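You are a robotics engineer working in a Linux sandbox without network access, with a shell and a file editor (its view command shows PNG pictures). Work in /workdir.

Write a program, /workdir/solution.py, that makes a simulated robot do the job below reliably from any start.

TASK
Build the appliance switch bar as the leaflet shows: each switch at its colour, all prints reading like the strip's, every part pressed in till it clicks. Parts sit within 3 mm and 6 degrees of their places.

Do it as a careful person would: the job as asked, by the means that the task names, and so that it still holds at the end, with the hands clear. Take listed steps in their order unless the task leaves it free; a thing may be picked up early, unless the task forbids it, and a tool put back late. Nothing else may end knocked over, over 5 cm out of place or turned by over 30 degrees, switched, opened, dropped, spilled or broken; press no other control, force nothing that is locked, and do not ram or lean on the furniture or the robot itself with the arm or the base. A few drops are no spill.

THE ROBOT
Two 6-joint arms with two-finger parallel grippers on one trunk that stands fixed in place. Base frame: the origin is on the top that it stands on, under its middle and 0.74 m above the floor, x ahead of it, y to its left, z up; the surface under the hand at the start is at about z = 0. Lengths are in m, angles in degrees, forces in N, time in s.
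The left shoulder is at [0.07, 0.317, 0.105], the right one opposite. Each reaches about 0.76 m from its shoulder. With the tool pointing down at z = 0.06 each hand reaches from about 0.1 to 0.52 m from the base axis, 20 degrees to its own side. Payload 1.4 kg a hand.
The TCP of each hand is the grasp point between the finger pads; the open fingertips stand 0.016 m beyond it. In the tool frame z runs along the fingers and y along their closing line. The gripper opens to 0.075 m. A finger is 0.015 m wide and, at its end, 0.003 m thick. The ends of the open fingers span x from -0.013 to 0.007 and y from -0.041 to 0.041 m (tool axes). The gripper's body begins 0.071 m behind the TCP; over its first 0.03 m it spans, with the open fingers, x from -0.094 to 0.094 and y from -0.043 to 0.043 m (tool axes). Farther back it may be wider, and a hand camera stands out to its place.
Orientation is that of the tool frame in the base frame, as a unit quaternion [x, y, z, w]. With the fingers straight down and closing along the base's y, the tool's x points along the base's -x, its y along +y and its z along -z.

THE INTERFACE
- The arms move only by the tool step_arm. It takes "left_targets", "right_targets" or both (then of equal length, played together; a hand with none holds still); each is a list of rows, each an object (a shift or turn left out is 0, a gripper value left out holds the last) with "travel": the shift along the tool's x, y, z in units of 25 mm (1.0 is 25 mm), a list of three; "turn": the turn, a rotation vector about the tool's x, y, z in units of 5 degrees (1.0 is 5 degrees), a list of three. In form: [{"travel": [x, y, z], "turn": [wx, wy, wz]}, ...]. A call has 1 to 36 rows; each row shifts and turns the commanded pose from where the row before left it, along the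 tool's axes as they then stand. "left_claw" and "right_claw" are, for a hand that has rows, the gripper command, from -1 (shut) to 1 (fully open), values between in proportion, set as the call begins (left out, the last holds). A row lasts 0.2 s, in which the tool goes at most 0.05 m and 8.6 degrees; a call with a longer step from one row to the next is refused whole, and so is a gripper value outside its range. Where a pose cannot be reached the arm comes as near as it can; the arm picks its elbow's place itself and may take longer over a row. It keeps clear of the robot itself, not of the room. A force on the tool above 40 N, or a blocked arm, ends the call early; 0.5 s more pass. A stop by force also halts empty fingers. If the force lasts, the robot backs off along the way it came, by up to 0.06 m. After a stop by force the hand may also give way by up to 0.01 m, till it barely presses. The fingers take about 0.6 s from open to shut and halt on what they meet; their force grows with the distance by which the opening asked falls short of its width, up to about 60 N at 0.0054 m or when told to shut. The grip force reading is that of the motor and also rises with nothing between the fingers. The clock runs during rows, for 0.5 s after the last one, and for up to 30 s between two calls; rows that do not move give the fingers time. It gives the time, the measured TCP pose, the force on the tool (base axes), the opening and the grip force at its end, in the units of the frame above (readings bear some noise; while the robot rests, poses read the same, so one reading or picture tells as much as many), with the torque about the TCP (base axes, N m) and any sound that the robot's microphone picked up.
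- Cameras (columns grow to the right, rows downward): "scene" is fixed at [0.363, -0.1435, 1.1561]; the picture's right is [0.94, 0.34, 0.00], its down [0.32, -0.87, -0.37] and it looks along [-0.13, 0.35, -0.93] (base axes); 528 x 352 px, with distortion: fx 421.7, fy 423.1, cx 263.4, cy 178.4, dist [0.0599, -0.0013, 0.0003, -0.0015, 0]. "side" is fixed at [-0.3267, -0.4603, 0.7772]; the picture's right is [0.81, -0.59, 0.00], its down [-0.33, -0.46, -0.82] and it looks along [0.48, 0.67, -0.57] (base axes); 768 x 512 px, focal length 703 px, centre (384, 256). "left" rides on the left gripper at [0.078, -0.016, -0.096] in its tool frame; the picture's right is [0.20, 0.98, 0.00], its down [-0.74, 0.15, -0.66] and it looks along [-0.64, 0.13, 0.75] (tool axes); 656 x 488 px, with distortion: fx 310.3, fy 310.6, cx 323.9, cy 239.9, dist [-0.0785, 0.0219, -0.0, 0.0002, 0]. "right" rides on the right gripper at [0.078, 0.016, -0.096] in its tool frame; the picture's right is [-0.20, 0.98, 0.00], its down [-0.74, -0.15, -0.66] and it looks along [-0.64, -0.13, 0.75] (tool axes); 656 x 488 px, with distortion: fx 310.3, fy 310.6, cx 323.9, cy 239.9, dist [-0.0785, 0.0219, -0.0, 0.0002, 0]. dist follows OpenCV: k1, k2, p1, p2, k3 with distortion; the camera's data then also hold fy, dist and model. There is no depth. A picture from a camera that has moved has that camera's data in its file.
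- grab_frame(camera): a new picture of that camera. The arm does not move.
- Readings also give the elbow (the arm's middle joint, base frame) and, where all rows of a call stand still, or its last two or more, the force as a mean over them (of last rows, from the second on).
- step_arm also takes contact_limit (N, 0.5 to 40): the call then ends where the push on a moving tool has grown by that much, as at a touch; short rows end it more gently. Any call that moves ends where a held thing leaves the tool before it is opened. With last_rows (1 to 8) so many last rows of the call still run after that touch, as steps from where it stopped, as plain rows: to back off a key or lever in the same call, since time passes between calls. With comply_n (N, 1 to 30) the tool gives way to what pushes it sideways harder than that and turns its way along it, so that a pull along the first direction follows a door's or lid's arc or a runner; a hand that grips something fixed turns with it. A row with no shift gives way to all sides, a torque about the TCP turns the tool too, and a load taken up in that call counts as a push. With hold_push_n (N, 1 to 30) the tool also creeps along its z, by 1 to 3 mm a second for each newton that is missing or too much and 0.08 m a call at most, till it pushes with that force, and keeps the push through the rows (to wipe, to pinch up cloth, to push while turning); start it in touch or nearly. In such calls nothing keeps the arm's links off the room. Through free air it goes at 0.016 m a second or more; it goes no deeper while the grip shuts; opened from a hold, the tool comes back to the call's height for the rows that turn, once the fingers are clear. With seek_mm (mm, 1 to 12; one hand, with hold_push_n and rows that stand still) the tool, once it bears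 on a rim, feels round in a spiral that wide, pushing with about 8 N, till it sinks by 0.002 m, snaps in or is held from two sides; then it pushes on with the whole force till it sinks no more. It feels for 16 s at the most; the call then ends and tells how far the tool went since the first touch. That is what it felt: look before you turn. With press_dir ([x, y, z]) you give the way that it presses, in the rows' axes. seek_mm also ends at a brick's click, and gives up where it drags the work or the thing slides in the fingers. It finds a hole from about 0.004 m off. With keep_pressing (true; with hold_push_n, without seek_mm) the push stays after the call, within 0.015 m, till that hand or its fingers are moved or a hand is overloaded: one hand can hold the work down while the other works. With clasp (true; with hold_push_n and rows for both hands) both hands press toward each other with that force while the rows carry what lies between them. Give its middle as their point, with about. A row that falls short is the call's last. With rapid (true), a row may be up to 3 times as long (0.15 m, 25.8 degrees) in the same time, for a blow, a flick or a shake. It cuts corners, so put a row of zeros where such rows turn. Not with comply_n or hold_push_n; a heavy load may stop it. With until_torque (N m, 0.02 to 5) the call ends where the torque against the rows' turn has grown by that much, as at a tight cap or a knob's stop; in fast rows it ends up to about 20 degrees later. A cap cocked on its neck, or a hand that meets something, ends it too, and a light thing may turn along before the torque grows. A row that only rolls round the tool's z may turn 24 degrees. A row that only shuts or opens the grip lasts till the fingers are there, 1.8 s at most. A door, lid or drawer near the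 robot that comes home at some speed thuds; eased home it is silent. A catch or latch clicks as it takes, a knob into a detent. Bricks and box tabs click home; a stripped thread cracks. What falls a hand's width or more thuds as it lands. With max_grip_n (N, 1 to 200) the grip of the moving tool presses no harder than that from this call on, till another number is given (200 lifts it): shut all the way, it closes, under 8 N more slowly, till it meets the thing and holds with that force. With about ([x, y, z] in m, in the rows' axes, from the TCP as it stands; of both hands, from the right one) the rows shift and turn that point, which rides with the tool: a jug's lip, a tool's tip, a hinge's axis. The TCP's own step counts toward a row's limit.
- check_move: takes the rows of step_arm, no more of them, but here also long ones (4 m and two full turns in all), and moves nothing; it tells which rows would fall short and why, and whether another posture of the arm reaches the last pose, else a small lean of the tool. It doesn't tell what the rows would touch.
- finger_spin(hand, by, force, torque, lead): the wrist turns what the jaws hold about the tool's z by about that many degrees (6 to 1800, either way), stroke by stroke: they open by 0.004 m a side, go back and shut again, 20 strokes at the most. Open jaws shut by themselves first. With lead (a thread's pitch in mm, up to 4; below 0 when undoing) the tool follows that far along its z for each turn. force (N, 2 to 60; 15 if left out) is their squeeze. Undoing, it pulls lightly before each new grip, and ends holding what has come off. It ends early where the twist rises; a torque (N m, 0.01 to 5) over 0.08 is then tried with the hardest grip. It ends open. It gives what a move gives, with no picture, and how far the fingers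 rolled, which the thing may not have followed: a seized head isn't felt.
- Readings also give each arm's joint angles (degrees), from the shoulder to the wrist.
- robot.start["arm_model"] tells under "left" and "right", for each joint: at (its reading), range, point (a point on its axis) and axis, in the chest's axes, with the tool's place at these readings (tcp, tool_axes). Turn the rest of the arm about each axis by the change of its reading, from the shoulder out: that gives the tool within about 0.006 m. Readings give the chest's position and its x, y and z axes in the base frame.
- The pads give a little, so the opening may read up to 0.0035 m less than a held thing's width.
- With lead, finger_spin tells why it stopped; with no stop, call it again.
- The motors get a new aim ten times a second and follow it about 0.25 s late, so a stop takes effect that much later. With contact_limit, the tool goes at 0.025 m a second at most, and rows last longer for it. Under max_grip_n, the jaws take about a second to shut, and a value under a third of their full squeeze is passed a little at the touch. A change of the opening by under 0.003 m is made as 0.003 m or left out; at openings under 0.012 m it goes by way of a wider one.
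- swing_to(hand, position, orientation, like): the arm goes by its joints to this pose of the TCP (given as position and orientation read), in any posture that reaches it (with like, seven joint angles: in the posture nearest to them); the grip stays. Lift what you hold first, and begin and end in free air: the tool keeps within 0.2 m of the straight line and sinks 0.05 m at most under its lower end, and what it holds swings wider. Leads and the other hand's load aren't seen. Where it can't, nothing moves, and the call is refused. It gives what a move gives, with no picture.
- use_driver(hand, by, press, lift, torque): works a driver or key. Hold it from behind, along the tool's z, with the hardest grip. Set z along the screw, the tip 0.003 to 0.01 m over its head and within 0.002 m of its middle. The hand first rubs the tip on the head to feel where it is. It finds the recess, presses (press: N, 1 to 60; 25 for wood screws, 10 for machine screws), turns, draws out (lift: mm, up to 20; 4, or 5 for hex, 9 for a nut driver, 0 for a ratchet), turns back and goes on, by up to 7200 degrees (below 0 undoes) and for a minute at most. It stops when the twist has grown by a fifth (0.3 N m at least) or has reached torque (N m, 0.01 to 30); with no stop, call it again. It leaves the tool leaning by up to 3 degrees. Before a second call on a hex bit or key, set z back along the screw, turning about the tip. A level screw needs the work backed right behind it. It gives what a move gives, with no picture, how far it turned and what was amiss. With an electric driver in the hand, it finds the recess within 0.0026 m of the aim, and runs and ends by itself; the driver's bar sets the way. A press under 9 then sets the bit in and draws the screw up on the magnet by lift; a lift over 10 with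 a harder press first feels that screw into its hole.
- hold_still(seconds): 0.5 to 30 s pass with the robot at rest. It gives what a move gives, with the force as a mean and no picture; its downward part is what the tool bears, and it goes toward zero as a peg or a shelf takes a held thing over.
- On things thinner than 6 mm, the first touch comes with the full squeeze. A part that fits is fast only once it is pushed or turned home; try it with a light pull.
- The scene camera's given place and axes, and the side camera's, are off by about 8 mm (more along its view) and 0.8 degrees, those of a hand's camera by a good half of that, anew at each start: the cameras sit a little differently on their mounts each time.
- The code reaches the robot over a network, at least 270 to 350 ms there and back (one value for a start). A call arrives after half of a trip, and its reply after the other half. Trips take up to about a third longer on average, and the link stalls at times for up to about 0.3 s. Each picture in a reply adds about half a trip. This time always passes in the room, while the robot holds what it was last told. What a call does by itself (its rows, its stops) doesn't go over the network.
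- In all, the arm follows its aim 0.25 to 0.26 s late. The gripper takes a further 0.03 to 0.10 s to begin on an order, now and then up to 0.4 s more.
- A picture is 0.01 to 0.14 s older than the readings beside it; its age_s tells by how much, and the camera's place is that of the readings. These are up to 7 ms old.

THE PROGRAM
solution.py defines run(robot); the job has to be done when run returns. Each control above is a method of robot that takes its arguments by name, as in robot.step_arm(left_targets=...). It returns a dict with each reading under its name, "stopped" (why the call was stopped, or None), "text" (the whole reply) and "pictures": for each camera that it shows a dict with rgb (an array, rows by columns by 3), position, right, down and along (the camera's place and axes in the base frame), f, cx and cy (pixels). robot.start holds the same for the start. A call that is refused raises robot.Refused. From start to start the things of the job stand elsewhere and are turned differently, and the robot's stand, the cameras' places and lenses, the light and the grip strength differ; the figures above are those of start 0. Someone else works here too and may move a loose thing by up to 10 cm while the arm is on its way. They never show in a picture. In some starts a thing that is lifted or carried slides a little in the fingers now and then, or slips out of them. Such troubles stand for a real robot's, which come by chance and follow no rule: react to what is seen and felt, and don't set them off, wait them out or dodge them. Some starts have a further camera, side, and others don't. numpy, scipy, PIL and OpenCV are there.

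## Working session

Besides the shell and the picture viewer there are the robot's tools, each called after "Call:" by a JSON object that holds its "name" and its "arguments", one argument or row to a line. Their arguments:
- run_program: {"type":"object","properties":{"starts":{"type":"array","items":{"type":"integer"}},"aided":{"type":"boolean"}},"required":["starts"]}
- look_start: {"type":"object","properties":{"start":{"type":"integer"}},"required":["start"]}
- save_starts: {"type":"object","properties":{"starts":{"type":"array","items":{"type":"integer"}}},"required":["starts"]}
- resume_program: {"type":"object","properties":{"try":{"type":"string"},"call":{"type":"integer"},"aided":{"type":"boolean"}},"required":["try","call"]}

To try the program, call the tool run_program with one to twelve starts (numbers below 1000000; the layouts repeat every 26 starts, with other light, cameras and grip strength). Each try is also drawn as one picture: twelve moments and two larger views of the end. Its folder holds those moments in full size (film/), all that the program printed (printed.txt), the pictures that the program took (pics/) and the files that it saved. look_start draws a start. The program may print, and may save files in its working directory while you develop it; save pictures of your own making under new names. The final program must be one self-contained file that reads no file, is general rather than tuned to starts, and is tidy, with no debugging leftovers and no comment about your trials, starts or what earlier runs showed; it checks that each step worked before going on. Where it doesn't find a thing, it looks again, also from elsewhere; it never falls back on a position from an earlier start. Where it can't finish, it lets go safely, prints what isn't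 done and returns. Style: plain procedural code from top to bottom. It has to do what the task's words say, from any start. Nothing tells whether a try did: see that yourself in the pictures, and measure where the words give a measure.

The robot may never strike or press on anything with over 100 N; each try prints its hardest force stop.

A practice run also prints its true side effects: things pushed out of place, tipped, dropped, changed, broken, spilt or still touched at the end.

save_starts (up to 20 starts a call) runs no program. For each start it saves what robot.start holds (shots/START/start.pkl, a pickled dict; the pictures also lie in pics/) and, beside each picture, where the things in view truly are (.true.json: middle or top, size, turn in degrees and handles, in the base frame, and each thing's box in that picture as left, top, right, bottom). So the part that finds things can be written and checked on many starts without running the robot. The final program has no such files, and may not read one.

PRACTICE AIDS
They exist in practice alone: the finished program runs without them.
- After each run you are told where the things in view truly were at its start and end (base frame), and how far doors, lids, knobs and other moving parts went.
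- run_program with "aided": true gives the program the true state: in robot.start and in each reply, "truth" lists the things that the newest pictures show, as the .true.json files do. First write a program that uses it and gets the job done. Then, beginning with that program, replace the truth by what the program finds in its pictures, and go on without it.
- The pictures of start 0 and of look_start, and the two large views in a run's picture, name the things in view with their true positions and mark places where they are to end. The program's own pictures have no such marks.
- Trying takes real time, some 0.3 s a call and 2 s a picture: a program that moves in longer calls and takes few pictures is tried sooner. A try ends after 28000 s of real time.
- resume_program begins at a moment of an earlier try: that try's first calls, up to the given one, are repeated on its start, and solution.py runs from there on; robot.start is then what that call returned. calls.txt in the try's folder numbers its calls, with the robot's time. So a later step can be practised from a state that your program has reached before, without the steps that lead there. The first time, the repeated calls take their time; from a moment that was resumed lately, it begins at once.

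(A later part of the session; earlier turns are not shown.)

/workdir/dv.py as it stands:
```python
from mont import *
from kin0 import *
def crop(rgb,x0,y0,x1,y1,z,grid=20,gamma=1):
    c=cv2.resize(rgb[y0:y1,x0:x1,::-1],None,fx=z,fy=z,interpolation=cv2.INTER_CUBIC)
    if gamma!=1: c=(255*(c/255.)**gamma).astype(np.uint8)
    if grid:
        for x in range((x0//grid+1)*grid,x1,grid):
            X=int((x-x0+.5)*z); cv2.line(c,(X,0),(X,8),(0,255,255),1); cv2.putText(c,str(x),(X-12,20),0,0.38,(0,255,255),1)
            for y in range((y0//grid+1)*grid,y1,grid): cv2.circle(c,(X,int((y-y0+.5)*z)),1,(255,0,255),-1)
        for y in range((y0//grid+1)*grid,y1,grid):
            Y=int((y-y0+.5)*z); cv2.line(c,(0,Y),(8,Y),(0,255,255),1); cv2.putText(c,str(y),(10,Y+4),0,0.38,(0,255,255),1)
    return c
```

View /workdir/v/a.png

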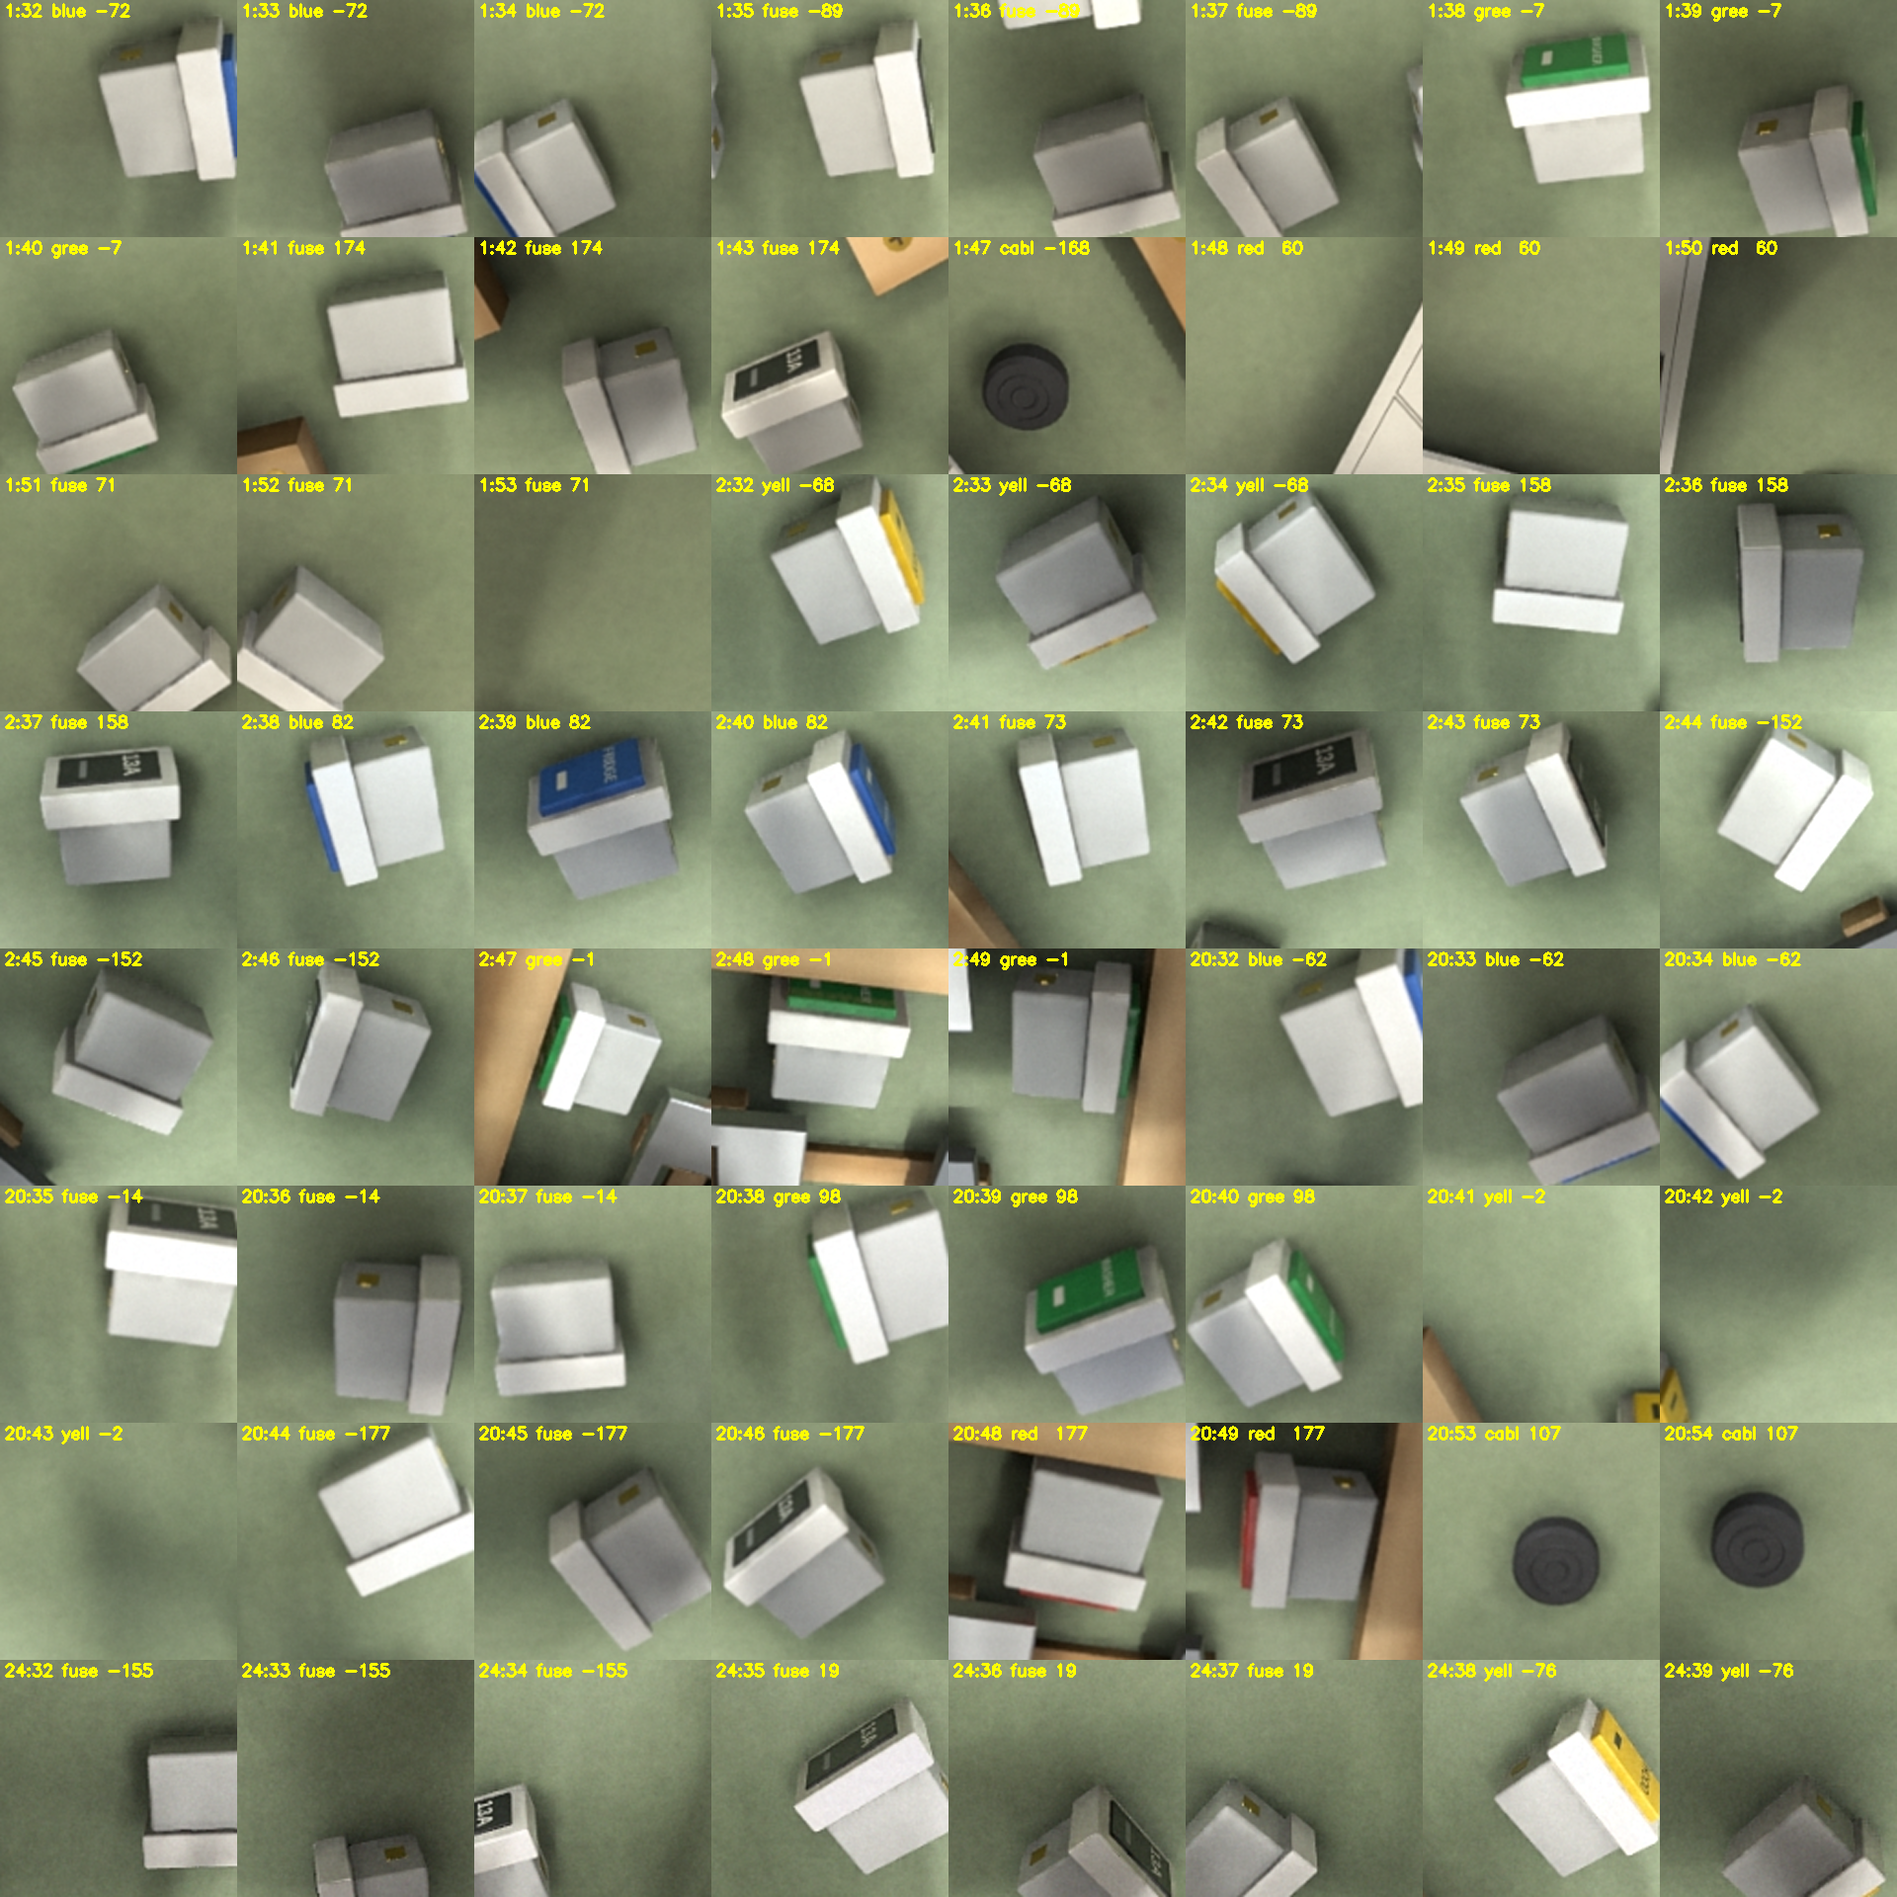

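```bash
cd /workdir; ls -la; ls runs; cat kin0.py; cat ef.py
```

```text
total 188
drwxr-xr-x  7 agent agent  4096 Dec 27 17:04 .
drwxr-xr-x 22 root  root   4096 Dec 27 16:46 ..
-rw-r--r--  1 agent agent 56409 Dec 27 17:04 cal.pkl
-rw-r--r--  1 agent agent  1231 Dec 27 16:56 chk.py
-rw-r--r--  1 agent agent   708 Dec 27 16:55 dv.py
-rw-r--r--  1 agent agent  1967 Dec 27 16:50 e1.py
-rw-r--r--  1 agent agent  1725 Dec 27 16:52 e2.py
-rw-r--r--  1 agent agent  1562 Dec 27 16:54 e3.py
-rw-r--r--  1 agent agent  2051 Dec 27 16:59 e4.py
-rw-r--r--  1 agent agent  5791 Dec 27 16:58 ef.py
-rw-r--r--  1 agent agent 10061 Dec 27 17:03 fing.pkl
-rw-r--r--  1 agent agent  1590 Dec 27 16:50 kin0.py
-rw-r--r--  1 agent agent  2269 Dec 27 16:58 m1.py
-rw-r--r--  1 agent agent  1716 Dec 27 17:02 m2.py
-rw-r--r--  1 agent agent  4073 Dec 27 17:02 m3.py
-rw-r--r--  1 agent agent  2398 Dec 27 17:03 m4.py
-rw-r--r--  1 agent agent 14313 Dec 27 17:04 m4.txt
-rw-r--r--  1 agent agent   455 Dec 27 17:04 m5.py
-rw-r--r--  1 agent agent   589 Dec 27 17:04 m6.py
-rw-r--r--  1 agent agent   475 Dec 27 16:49 mont.py
drwxr-xr-x  2 agent agent  4096 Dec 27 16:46 pics
drwxr-xr-x  9 agent agent  4096 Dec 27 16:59 runs
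-rw-r--r--  1 agent agent  2552 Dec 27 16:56 seed.py
drwxr-xr-x 28 agent agent  4096 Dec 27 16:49 shots
-rw-r--r--  1 agent agent  3641 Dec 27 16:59 solution.py
drwxr-xr-x  3 agent agent  4096 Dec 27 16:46 start0
-rw-r--r--  1 agent agent   736 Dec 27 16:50 tr.py
drwxr-xr-x  2 agent agent  4096 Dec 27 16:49 v
003_start0
004_start0
005_start0
006_start1
006_start2
006_start20
006_start24
import numpy as np, cv2, time, pickle
from scipy.spatial.transform import Rotation as Rot
def rv(v): return Rot.from_rotvec(v).as_matrix()
def Rx(a): return rv([np.radians(a),0,0])
def Ry(a): return rv([0,np.radians(a),0])
def Rz(a): return rv([0,0,np.radians(a)])
DOWN=np.diag([-1.,1,-1])
IDX=[0,1,3,4,5,6]
class Arm:
    def __init__(s,start,hand):
        m=start['arm_model'][hand]; s.at=np.array(m['at'])[IDX]; s.rng=np.array(m['range'])[IDX]
        c=np.array(start['chest position'])
        s.pt=np.array(m['point'])[IDX]+c; s.ax=np.array(m['axis'])[IDX]; s.ax/=np.linalg.norm(s.ax,axis=1)[:,None]
        s.p=np.array(m['tcp'])+c; s.R=Rot.from_matrix(np.array(m['tool_axes']).T).as_matrix()
    def fk(s,q,full=False):
        R=np.eye(3); t=np.zeros(3); P=[];A=[]
        for i in range(6):
            P.append(R@s.pt[i]+t); A.append(R@s.ax[i])
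            Ri=rv(s.ax[i]*np.radians(q[i]-s.at[i])); t=t+R@(s.pt[i]-Ri@s.pt[i]); R=R@Ri
        p=R@s.p+t; R=R@s.R
        return (p,R,np.array(P),np.array(A)) if full else (p,R)
    def ik(s,p,R,q0):
        q=np.array(q0,float)
        for it in range(60):
            pp,RR,P,A=s.fk(q,True)
            e=np.r_[p-pp,0.2*Rot.from_matrix(R@RR.T).as_rotvec()]
            if np.linalg.norm(e)<1e-5: break
            J=np.r_[np.cross(A,pp-P).T,0.2*A.T]
            d=np.degrees(np.linalg.solve(J.T@J+1e-5*np.eye(6),J.T@e)); d*=min(1,25/np.abs(d).max())
            q=np.clip(q+d,s.rng[:,0],s.rng[:,1])
        return q,np.linalg.norm(e)
def pose(r,h): return np.array(r[h+'_position']),Rot.from_quat(r[h+'_orientation']).as_matrix()
from dv import *
from scipy.optimize import least_squares
from types import SimpleNamespace as NS
def T(R=np.eye(3),p=(0,0,0)):
    M=np.eye(4); M[:3,:3]=R; M[:3,3]=p; return M
inv=np.linalg.inv
def ap(M,P): return np.asarray(P)@M[:3,:3].T+M[:3,3]
def tw(x): return T(rv(np.radians(x[3:6])),np.asarray(x[:3])/1000)
def untw(M): return np.r_[M[:3,3]*1000,np.degrees(Rot.from_matrix(M[:3,:3]).as_rotvec())]
def camT(pic): return T(Rot.from_matrix(np.array([pic['right'],pic['down'],pic['along']]).T).as_matrix(),pic['position'])
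def proj(pic,X):
    x=X[...,:2]/np.maximum(X[...,2:],1e-3); k1,k2,p1,p2,k3=pic.get('dist',np.zeros(5)); r2=np.minimum((x**2).sum(-1),4)
    a,b=x[...,0],x[...,1]; g=1+k1*r2+k2*r2**2
    return np.stack([(a*g+2*p1*a*b+p2*(r2+2*a*a))*pic['f']+pic['cx'],(b*g+p1*(r2+2*b*b)+2*p2*a*b)*pic.get('fy',pic['f'])+pic['cy']],-1)
def boxe(x0,x1,y0,y1,z0,z1):
    return rect(x0,x1,y0,y1,z0)+rect(x0,x1,y0,y1,z1)+[((x,y,z0),(x,y,z1)) for x in (x0,x1) for y in (y0,y1)]
def rect(x0,x1,y0,y1,z):
    c=[(x0,y0,z),(x1,y0,z),(x1,y1,z),(x0,y1,z)]; return [(c[i],c[(i+1)%4]) for i in range(4)]
def ring(x,y,z,r,n=16):
    a=np.linspace(0,2*np.pi,n+1); r=r/np.cos(np.pi/n); c=[(x+r*np.cos(t),y+r*np.sin(t),z) for t in a]; return list(zip(c[:-1],c[1:]))
def sample(E,counts=None,step=3):
    E=np.array(E,float); L=np.linalg.norm(E[:,1]-E[:,0],axis=1)
    if counts is None: counts=np.maximum(1,(L/step).astype(int))
    idx=np.repeat(np.arange(len(E)),counts); t=np.concatenate([(np.arange(n)+.5)/n for n in counts])
    D=E[idx,1]-E[idx,0]
    return (E[idx,0]+t[:,None]*D)/1000,D/np.linalg.norm(D,axis=1)[:,None],counts
def hidden(P,eye,solids):
    S=np.array(solids,float)/1000; lo=S[:,0::2]+1e-4; hi=S[:,1::2]-1e-4
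    D=eye-P; D=np.where(np.abs(D)<1e-9,1e-9,D)[:,None]
    a=(lo-P[:,None])/D; b=(hi-P[:,None])/D
    t0=np.minimum(a,b).max(2); t1=np.maximum(a,b).min(2)
    return ((t1>np.maximum(t0,0))&(t0<1)).any(1)
def match(pic,M,P,D,solids,reach,mask=None,thr=6):
    img=pic.setdefault('flt',cv2.GaussianBlur(pic['rgb'].astype(np.float32),(0,0),0.6)); H,W=img.shape[:2]
    X=ap(M,P); uv=proj(pic,X); t=proj(pic,ap(M,P+D*1e-3))-uv; tl=np.linalg.norm(t,axis=1); t/=tl[:,None]+1e-9
    ok=(X[:,2]>0.02)&(uv[:,0]>4)&(uv[:,1]>4)&(uv[:,0]<W-5)&(uv[:,1]<H-5)&(tl>0.3)
    if solids: ok&=~hidden(P,inv(M)[:3,3],solids)
    if mask is not None: ok[ok]&=mask[uv[ok,1].astype(int),uv[ok,0].astype(int)]==0
    i=np.flatnonzero(ok); uv=uv[i]; t=t[i]; n=np.c_[-t[:,1],t[:,0]]
    if len(i)==0: return i,n,uv,np.zeros(0),np.zeros(0)
    s=np.arange(-reach-2,reach+3.)
    prof=0
    for k in (-2,0,2):
        g=(uv[:,None]+k*t[:,None]+s[None,:,None]*n[:,None]).astype(np.float32)
        prof=prof+cv2.remap(img,g[...,0],g[...,1],cv2.INTER_LINEAR,borderMode=cv2.BORDER_REPLICATE)/3
    G=np.linalg.norm(prof[:,2:]-prof[:,:-2],axis=2)/2
    m=G[:,1:-1]; pk=(m>=G[:,:-2])&(m>G[:,2:]); ss=s[2:-2]
    sc=pk*np.sqrt(m)*np.exp(-.5*(ss/(0.7*reach))**2)*(m>thr); j=sc.argmax(1); r=np.arange(len(i))
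    a,b,c=G[r,j],G[r,j+1],G[r,j+2]; off=ss[j]+.5*(a-c)/np.minimum(a-2*b+c,-1e-6)
    w=(sc[r,j]>0)*np.minimum(1,b/(3*thr))
    return i,n,uv+np.where(w>0,off,0)[:,None]*n,w,b
def refine(pic,M0,P,D,solids,sig,mask=None,reaches=(16,16,10,10,6,6,4,3,2,2),x=None):
    x=np.zeros(6) if x is None else x; sig=np.array(sig,float)
    for reach in reaches:
        i,n,tg,w,_=match(pic,M0@tw(x),P,D,solids,reach,mask)
        if len(i)<5: return M0@tw(x),0
        f=lambda x:((proj(pic,ap(M0@tw(x),P[i]))-tg)*n).sum(1)
        for it in range(3):
            r=f(x); J=np.stack([(f(x+e*1e-2)-r)/1e-2 for e in np.eye(6)],1); c=reach/4
            ww=w/(1+(r/c)**2)**2/c**2/4
            x=x-np.linalg.solve(J.T@(J*ww[:,None])+np.diag(1/sig**2),J.T@(ww*r)+x/sig**2)
    return M0@tw(x),float(((w>0)&(np.abs(r)<0.8)).mean())
def draw(pic,M,P,solids,z=1,img=None,col=(0,0,255),mask=None):
    if img is None: img=cv2.resize(pic['rgb'][:,:,::-1],None,fx=z,fy=z,interpolation=cv2.INTER_CUBIC)
    ok=~hidden(P,inv(M)[:3,3],solids) if solids else np.ones(len(P),bool)
    for u in proj(pic,ap(M,P[ok])):
        if abs(u).max()<2000: cv2.circle(img,tuple(((u+.5)*z-.5).round().astype(int)),1 if z>1.5 else 0,col,-1)
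    return img
def ba(views,model,P0,prior,rounds=(4,3,2,2),fixed=()):
    # views: dict(pic,M,mask,arg,sig,M0)
    K=[k for k in P0 if k not in fixed]; p=dict(P0)
    for reach in rounds:
        data=[]
        for v in views:
            E,S=model(NS(**p),v.get('arg')); P,D,cn=sample(E)
            i,n,tg,w,_=match(v['pic'],v['M'],P,D,S,reach,v.get('mask')); data.append((cn,i,n,tg,w))
        for it in range(4):
            N=len(K); A=np.zeros((N+6*len(views),)*2); b=np.zeros(len(A)); rs=[]
            for k,(v,(cn,i,n,tg,w)) in enumerate(zip(views,data)):
                f=lambda p,M:((proj(v['pic'],ap(M,sample(model(NS(**p),v.get('arg'))[0],cn)[0][i]))-tg)*n).sum(1)
                r=f(p,v['M']); J=np.stack([(f({**p,q:p[q]+.01},v['M'])-r)/.01 for q in K]+[(f(p,v['M']@tw(e*.01))-r)/.01 for e in np.eye(6)],1)
                ww=w/(1+(r/(reach/4))**2)**2; ix=np.r_[np.arange(N),N+6*k+np.arange(6)]
                A[np.ix_(ix,ix)]+=J.T@(J*ww[:,None]); b[ix]+=J.T@(ww*r); rs.append(r[w>0])
                if 'sig' in v:
                    s2=1/np.array(v['sig'])**2; A[ix[N:],ix[N:]]+=s2; b[ix[N:]]+=s2*untw(inv(v['M0'])@v['M'])
                else: A[ix[N:],ix[N:]]+=1e-3
            for j,q in enumerate(K): s2=1/prior.get(q,5)**2; A[j,j]+=s2; b[j]+=s2*(p[q]-P0[q])
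            d=-np.linalg.solve(A,b)
            for j,q in enumerate(K): p[q]+=d[j]
            for k,v in enumerate(views): v['M']=v['M']@tw(d[N+6*k:][:6])
        print('reach',reach,'med',np.median(np.abs(np.concatenate(rs))).round(3))
    print({k:round(float(v),2) for k,v in p.items()}); return p
```

```bash
cd /workdir; cat m1.py; echo ------; cat m2.py; echo ------; cat m3.py; echo -----; cat m4.py; echo ----; cat tr.py mont.py dv.py
```

```text
from ef import *
s,log=pickle.load(open('runs/005_start0/log.pkl','rb'))
mask=np.zeros((488,656),np.uint8)
cv2.fillPoly(mask,[np.array([(222,188),(232,195),(230,230),(192,450),(300,452),(325,415),(380,415),(393,240),(407,217),(415,220),(442,264),(526,362),(570,440),(520,488),(80,488),(88,445),(18,382),(45,340),(182,233)])],1)
P0=dict(bl=162.9,bv0=-55.3,bv1=56.2,bz=18,L=129,W=25.9,H=50.1,su0=-112.1,su1=113,sv0=-52.5,sv1=-32.2,hu=61.2,hr=10,fz=22,iu=109.4,iw=22.9,pv0=-40.1,pv1=-33.5,pw=11.6,pitch=26.5,
 gx=-155,gy=135,gL=129,gW=27,gH=21,gT=9,sw=11,sl=16,gp=26.5,gu=118,gv=13,gr=3.2,gyaw=0,bz0=0)
def model(g,arg=None):
    E=boxe(-g.bl,g.bl,g.bv0,g.bv1,g.bz0,g.bz)+boxe(-g.L,g.L,-g.W,g.W,g.bz,g.H)+rect(-g.iu,g.iu,-g.iw,g.iw,g.H)+rect(g.su0,g.su1,g.sv0,g.sv1,g.bz)
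    for k in range(4): u=(2*k-3.5)*g.pitch; E+=rect(u-g.pw,u+g.pw,g.pv0,g.pv1,g.bz)
    E+=ring(g.hu,0,g.fz,g.hr)+ring(-g.hu,0,g.fz,g.hr)
    S=[(-g.bl,g.bl,g.bv0,g.bv1,g.bz0,g.bz),(-g.L,g.L,-g.W,-g.iw,0,g.H),(-g.L,g.L,g.iw,g.W,0,g.H),(-g.L,-g.iu,-g.W,g.W,0,g.H),(g.iu,g.L,-g.W,g.W,0,g.H)]
    G=boxe(-g.gL,g.gL,-g.gW,g.gW,g.gH-g.gT,g.gH)+ring(-g.gu,0,g.gH,g.gr,8)+ring(g.gu,g.gv,g.gH,g.gr,8)+ring(g.gu,-g.gv,g.gH,g.gr,8)
    for k in range(8): u=(k-3.5)*g.gp; G+=rect(u-g.sw,u+g.sw,-g.sl,g.sl,g.gH)
    G=np.array(G)@Rz(g.gyaw).T+(g.gx,g.gy,0); S.append((g.gx-g.gL+.3,g.gx+g.gL-.3,g.gy-g.gW+.3,g.gy+g.gW-.3,g.gH-g.gT,g.gH))
    return E+list(G),S
B=T(Rz(-90),(0.285,0.31,0))
if __name__=='__main__':
  views=[]; E,S=model(NS(**P0)); P,D,_=sample(E)
  for tag,r,g in log[6:]:
    pic=g['pictures']['left']; M0=inv(camT(pic))@B
    M,sc=refine(pic,M0,P,D,S,[10]*3+[3]*3,mask); print(round(sc,2),end=' ')
    views.append(dict(pic=pic,M=M,mask=mask,sc=sc))
  good=[v for v in views if v['sc']>0.33]
  p=ba(good,model,P0,{},fixed=('gL','gH'))
  E,S=model(NS(**p)); P,D,_=sample(E)
  for v in views:
    M0=inv(camT(v['pic']))@B; v['M'],v['sc']=refine(v['pic'],M0,P,D,S,[10]*3+[3]*3,mask); print(round(v['sc'],2),end=' ')
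  good=[v for v in views if v['sc']>0.5]
  p=ba(good,model,p,{},fixed=('gL','gH'))
  E,S=model(NS(**p)); P,D,_=sample(E)
  mont([draw(views[k]['pic'],views[k]['M'],P,S,1.5) for k in (7,14,22,25)],2,'v/a.png')
  for v in good: print(untw(inv(camT(v['pic']))@B@inv(v['M'])).round(1))
------
from ef import *
def mount(h):
    sg=-1 if h=='left' else 1
    C=np.array([[-sg*0.2025,0.9793,0],[-0.7387,-sg*0.153,-0.6565],[-0.643,-sg*0.133,0.7543]]).T
    return T(Rot.from_matrix(C).as_matrix(),(0.078,sg*0.016,-0.0968))
log=pickle.load(open('runs/004_start0/log.pkl','rb'))
Pp=[l[1]['pictures']['left'] for l in log if l[0]=='pic' and 'left' in l[1]['pictures']]
pic=Pp[0]
ob={ 'tip':[(-1,74.9,(223,194)),(1,74.9,(409,223)),(-1,26.1,(284,203)),(1,26.1,(354,215))],
 'knee':[(-1,74.9,(186,237)),(1,74.9,(437,266)),(-1,26.1,(260,247)),(1,26.1,(374,258)),(-1,0,(303,252)),(1,0,(337,257))],
 'out2':[(-1,74.9,(47,346)),(1,74.9,(520,366)),(-1,26.1,(158,359)),(1,26.1,(448,370))],
 'corner':[(-1,74.9,(24,381)),(-1,26.1,(145,393))],
 'inknee':[(-1,74.9,(227,211)),(1,74.9,(398.5,242)),(1,26.1,(345,234))],
 'in2':[(-1,74.9,(187.5,415)),(1,74.9,(384,420)),(-1,26.1,(257,410)),(1,26.1,(329,416))],
 'front':[(-1,74.9,(142,357)),(1,74.9,(473,386)),(-1,26.1,(250,370)),(1,26.1,(386,381))]}
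K=list(ob)
def res(x):
    M=inv(T(p=x[:3]/1000)@mount('left')); r=[]
    for k,q in enumerate(K):
        v=x[3+3*k:][:3]
        for sg,w,u in ob[q]:
            r+=list((proj(pic,ap(M,np.array([v[0],sg*(v[1]+w/2),v[2]])/1000))-u)*(0.1 if q=='in2' else 1))
    return np.r_[r,(x[3]-4)*5,(x[5]-16)*5,x[3+3*5+1]-1]
if __name__=='__main__':
    o=least_squares(res,[0,0,0]+[0,1,16, 5,7,-5, 5,30,-50, 5,30,-60, -5,0,10, -30,1,-40, 5,0,-50]); print(o.x[:3].round(1),o.fun.std())
    for k,q in enumerate(K): print(q,o.x[3+3*k:][:3].round(1))
    r=o.fun[:-3].reshape(-1,2); i=0
    for q in K:
        for sg,w,u in ob[q]: print(q,sg,w,r[i].round(1)); i+=1
    for p in Pp: print(untw(inv(camT(Pp[0]))@camT(p)).round(2),p['age_s'])
------
from ef import *
from m2 import mount,Pp
import glob
names=['tx','ty','tz','ux','uy','kx','ky','kz','ox','oy','oz','ix','iy','iz','jx','jy','jz']
P0={}
for s,v in (('a',[6,2.2,16,6,0,7,6.5,-9,6,23,-44,-2,0,14,-49,1,-43.7]),('b',[6,2.2,16,6,0,7,5.5,-13,6,23,-48,-2,0,14,-49,1,-43.7])):
    for n,x in zip(names,v): P0[s+n]=x
def model(g,arg):
    w,mir=arg; E=[]; g=g.__dict__
    for s,sg in (('a',-1),('b',1)):
        f=lambda x,y,z:np.array((g[s+x],sg*mir*(g[s+y]+w/2),g[s+z]))
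        t,u,k,o,i,j=f('tx','ty','tz'),f('ux','uy','tz'),f('kx','ky','kz'),f('ox','oy','oz'),f('ix','iy','iz'),f('jx','jy','jz')
        E+=[(t,k),(k,o),(t,u)]
        if (s=='b' and w>8) or w>35: E+=[(i,i+(j-i)*.8)]
    return E,[]
groups=[[(p,(w,1)) for p,w in zip(Pp,(60.1,48.8,38,26.1,14.9))]]; hands=['left']
for s in (1,2,20,24):
    st,log=pickle.load(open(f'runs/006_start{s}/log.pkl','rb'))
    groups.append([(l[2]['pictures']['left'],(l[1]['left_gripper_width']*1000,1)) for l in log[:5]]); hands.append('left')
for s in range(26):
    d=pickle.load(open(f'shots/{s}/start.pkl','rb'))
    for h in ('left','right'): groups.append([(d['pictures'][h],(74.9,1 if h=='left' else -1))]); hands.append(h)
def search(pic,M0,P,D,rng):
    img=np.sqrt(cv2.GaussianBlur(pic['rgb'].mean(2).astype(np.float32),(0,0),2.0)+5)
    gx=cv2.Sobel(img,cv2.CV_32F,1,0,scale=1/8); gy=cv2.Sobel(img,cv2.CV_32F,0,1,scale=1/8)
    uv=proj(pic,ap(M0,P)); t=proj(pic,ap(M0,P+D*1e-3))-uv; t/=np.linalg.norm(t,axis=1)[:,None]
    best=np.zeros(3)
    for sig in (6,3,1.5):
        d=best+rng.normal(size=(3000,3))*sig
        U=proj(pic,ap(M0,P[None]+d[:,None]/1000)).astype(np.float32)
        g=-cv2.remap(gx,U[...,0],U[...,1],1)*t[:,1]+cv2.remap(gy,U[...,0],U[...,1],1)*t[:,0]
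        best=d[np.minimum(np.abs(g),.4).mean(1).argmax()]
    return M0@T(p=best/1000)
rng=np.random.default_rng(0); p=dict(P0); Ms=[]; M0s=[inv(mount(h)) for h in hands]
for g,M0 in zip(groups,M0s):
    E,_=model(NS(**p),g[0][1]); P,D,_=sample(E,step=1.5); Ms.append(search(g[0][0],M0,P,D,rng))
K=[k for k in P0 if k not in('ajz','bjz','aoz','boz')]; N=len(K)
for reach in (8,6,4,3,2,2):
    data=[]
    for g,M in zip(groups,Ms):
        dd=[]
        for pic,arg in g:
            P,D,cn=sample(model(NS(**p),arg)[0],step=1.0); i,n,tg,w,_=match(pic,M,P,D,None,reach,thr=4); dd.append((pic,arg,cn,i,n,tg,w))
        data.append(dd)
    for it in range(3):
        A=np.zeros((N+6*len(Ms),)*2); b=np.zeros(len(A)); rs=[]
        for k,dd in enumerate(data):
            ix=np.r_[np.arange(N),N+6*k+np.arange(6)]; rr=[]
            for pic,arg,cn,i,n,tg,w in dd:
                f=lambda p,M:((proj(pic,ap(M,sample(model(NS(**p),arg)[0],cn)[0][i]))-tg)*n).sum(1)
                r=f(p,Ms[k]); J=np.stack([(f({**p,q:p[q]+.01},Ms[k])-r)/.01 for q in K]+[(f(p,Ms[k]@tw(e*.01))-r)/.01 for e in np.eye(6)],1)
                ww=w/(1+(r/(reach/4))**2)**2; A[np.ix_(ix,ix)]+=J.T@(J*ww[:,None]); b[ix]+=J.T@(ww*r); rr+=list(r[w>0])
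            rs.append(np.median(np.abs(rr)))
            f=lambda M:untw(M0s[k]@inv(M))/[5,5,5,.5,.5,.5]
            r=f(Ms[k]); J=np.stack([(f(Ms[k]@tw(e*.01))-r)/.01 for e in np.eye(6)],1); A[np.ix_(ix[N:],ix[N:])]+=J.T@J; b[ix[N:]]+=J.T@r
        for j,q in enumerate(K): s2=1/(.3 if q[1:] in('tz','iy','uy') else 3)**2; A[j,j]+=s2; b[j]+=s2*(p[q]-P0[q])
        d=-np.linalg.solve(A,b)
        for j,q in enumerate(K): p[q]+=d[j]
        for k in range(len(Ms)): Ms[k]=Ms[k]@tw(d[N+6*k:][:6])
    print(reach,np.median(rs).round(2),np.sort(rs)[-5:].round(2))
for s in 'ab': print([round(float(p[s+n]),2) for n in names])
X=np.array([np.r_[(inv(M)[:3,3]-inv(M0)[:3,3])*1000,untw(M0@inv(M))[3:]] for M,M0 in zip(Ms,M0s)])
print(X[:5].round(1)); print(X[[5,7,9,45,53]].round(1))
for a in (X[5::2],X[6::2]): print(a.mean(0).round(2),a.std(0).round(2),np.abs(a).max(0).round(1))
pickle.dump((p,Ms),open('fing.pkl','wb'))
ims=[]
for k in (1,2,6,25):
    pic,arg=groups[k][-2 if k<5 else 0]; ims.append(draw(pic,Ms[k],sample(model(NS(**p),arg)[0],step=1.5)[0],None,2)[280:900,150:1150])
mont(ims,2,'v/a.png')
-----
from ef import *
import m1
FP,FM=pickle.load(open('fing.pkl','rb'))
p=dict(m1.P0); p.update({'bl': 159.84, 'bv0': -54.86, 'bv1': 54.84, 'bz': 18.01, 'L': 127.9, 'W': 25.78, 'H': 47.84, 'su0': -110.15, 'su1': 110.2, 'sv0': -52.08, 'sv1': -31.81, 'hu': 60.0, 'hr': 10.01, 'fz': 21.79, 'iu': 109.03, 'iw': 23.22, 'pv0': -40.01, 'pv1': -33.33, 'pw': 11.14, 'pitch': 26.02, 'gx': -155.02, 'gy': 134.94, 'gL': 129.0, 'gW': 27.06, 'gH': 21.0, 'gT': 8.53, 'sw': 10.91, 'sl': 16.97, 'gp': 26.02, 'gu': 117.05, 'gv': 11.99, 'gr': 2.7, 'gyaw': -0.01, 'bz0': -0.1})
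E,S=m1.model(NS(**p)); P,D,_=sample(E,step=4)
def fmask(pic,M,w=74.9):
    m=np.zeros(pic['rgb'].shape[:2],np.uint8)
    for sg in (-1,1):
        V=np.array([(8,0,16.5),(8,3.3,16.5),(-5.5,-.5,15.5),(8.5,8.5,-12),(8.5,24,-47),(9,26,-62),(-72,0,-62),(8,0,-62)]); V[:,1]=sg*(V[:,1]+w/2)
        for ix in ([0,1,2,3,6,7],[3,4,5,6,7]): cv2.fillConvexPoly(m,cv2.convexHull(proj(pic,ap(M,V[ix]/1000)).astype(np.int32)),1)
    V=np.array([(x,y,z) for x in (12,-90) for y in (-65,65) for z in (-60,-90)]); cv2.fillConvexPoly(m,cv2.convexHull(proj(pic,ap(M,V/1000)).astype(np.int32)),1)
    return cv2.dilate(m,np.ones((7,7)))
if __name__=='__main__':
  rng=np.random.default_rng(0); out={}
  for gi,(s,run) in enumerate(((0,'005'),(1,'006'),(2,'006'),(20,'006'),(24,'006'))):
    st,log=pickle.load(open(f'runs/{run}_start{s}/log.pkl','rb')); arm=Arm(st,'left'); last=np.zeros(6); out[s]=[]
    print('start',s)
    for l in log:
        tag,r,g=l[:3]
        if r['stopped']: break
        if tag not in('box','box2','hyst','grid'): continue
        pic=g['pictures']['left']; mask=fmask(pic,FM[gi]); q=np.array(r['left_joint angles'])[IDX]
        pp,RR=pose(r,'left'); qq,_=arm.ik(pp,RR,q)
        best=(None,0)
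        for k in range(25):
            qt=qq+last+(rng.normal(size=6)*[1,1,1,2,2,2]*(0.3 if len(out[s]) else 1) if k else 0); a,b=arm.fk(qt)
            M,sc=refine(pic,FM[gi]@inv(T(b,a))@m1.B,P,D,S,[10]*3+[3]*3,mask)
            if sc>best[1]: best=(M,sc)
            if sc>0.75: break
        if best[1]<0.7: print('fail',best[1]); continue
        Tt=m1.B@inv(best[0])@FM[gi]; qt,_=arm.ik(Tt[:3,3],Tt[:3,:3],qq); last=qt-qq
        out[s].append((q,qq,qt,T(RR,pp),Tt))
        print(tag,k,round(best[1],2),q.round(0),'fk',(qq-q).round(1),'dq',last.round(2),'dp',((Tt[:3,3]-pp)*1000).round(1))
  pickle.dump(out,open('cal.pkl','wb'))
----
import json,glob,pickle,numpy as np
def truth(s):
    T={}
    for f in glob.glob(f'shots/{s}/pics/*.true.json'):
        for t in json.load(open(f))['things']:
            T[(t['name'],tuple(t['centre']))]=t
    return list(T.values())
if __name__=='__main__':
  for s in range(26):
    d=pickle.load(open(f'shots/{s}/start.pkl','rb'))
    print('---',s,d['left_position'],d['right_position'],d['chest position'],list(d['pictures']))
    o=[]
    for t in sorted(truth(s),key=lambda t:t['name']):
        if any(k in t['name'] for k in ('module','grommet','grid','face')):
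            o.append(f"{t['name'][:6]}({t['centre'][0]:.3f},{t['centre'][1]:.3f},{t['centre'][2]*1000:.0f} y{t['yaw']:.0f} t{t['tilt']})")
    print(' '.join(o))
import sys,cv2,numpy as np
def mont(ims,cols,out,labels=None):
    h=max(i.shape[0] for i in ims); w=max(i.shape[1] for i in ims)
    rows=(len(ims)+cols-1)//cols
    M=np.zeros((rows*h,cols*w,3),np.uint8)
    for k,i in enumerate(ims):
        if i.ndim==2: i=cv2.cvtColor(i,cv2.COLOR_GRAY2BGR)
        r,c=divmod(k,cols); M[r*h:r*h+i.shape[0],c*w:c*w+i.shape[1]]=i
        if labels: cv2.putText(M,str(labels[k]),(c*w+4,r*h+16),0,0.55,(0,255,255),2)
    cv2.imwrite(out,M)
from mont import *
from kin0 import *
def crop(rgb,x0,y0,x1,y1,z,grid=20,gamma=1):
    c=cv2.resize(rgb[y0:y1,x0:x1,::-1],None,fx=z,fy=z,interpolation=cv2.INTER_CUBIC)
    if gamma!=1: c=(255*(c/255.)**gamma).astype(np.uint8)
    if grid:
        for x in range((x0//grid+1)*grid,x1,grid):
            X=int((x-x0+.5)*z); cv2.line(c,(X,0),(X,8),(0,255,255),1); cv2.putText(c,str(x),(X-12,20),0,0.38,(0,255,255),1)
            for y in range((y0//grid+1)*grid,y1,grid): cv2.circle(c,(X,int((y-y0+.5)*z)),1,(255,0,255),-1)
        for y in range((y0//grid+1)*grid,y1,grid):
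            Y=int((y-y0+.5)*z); cv2.line(c,(0,Y),(8,Y),(0,255,255),1); cv2.putText(c,str(y),(10,Y+4),0,0.38,(0,255,255),1)
    return c
```

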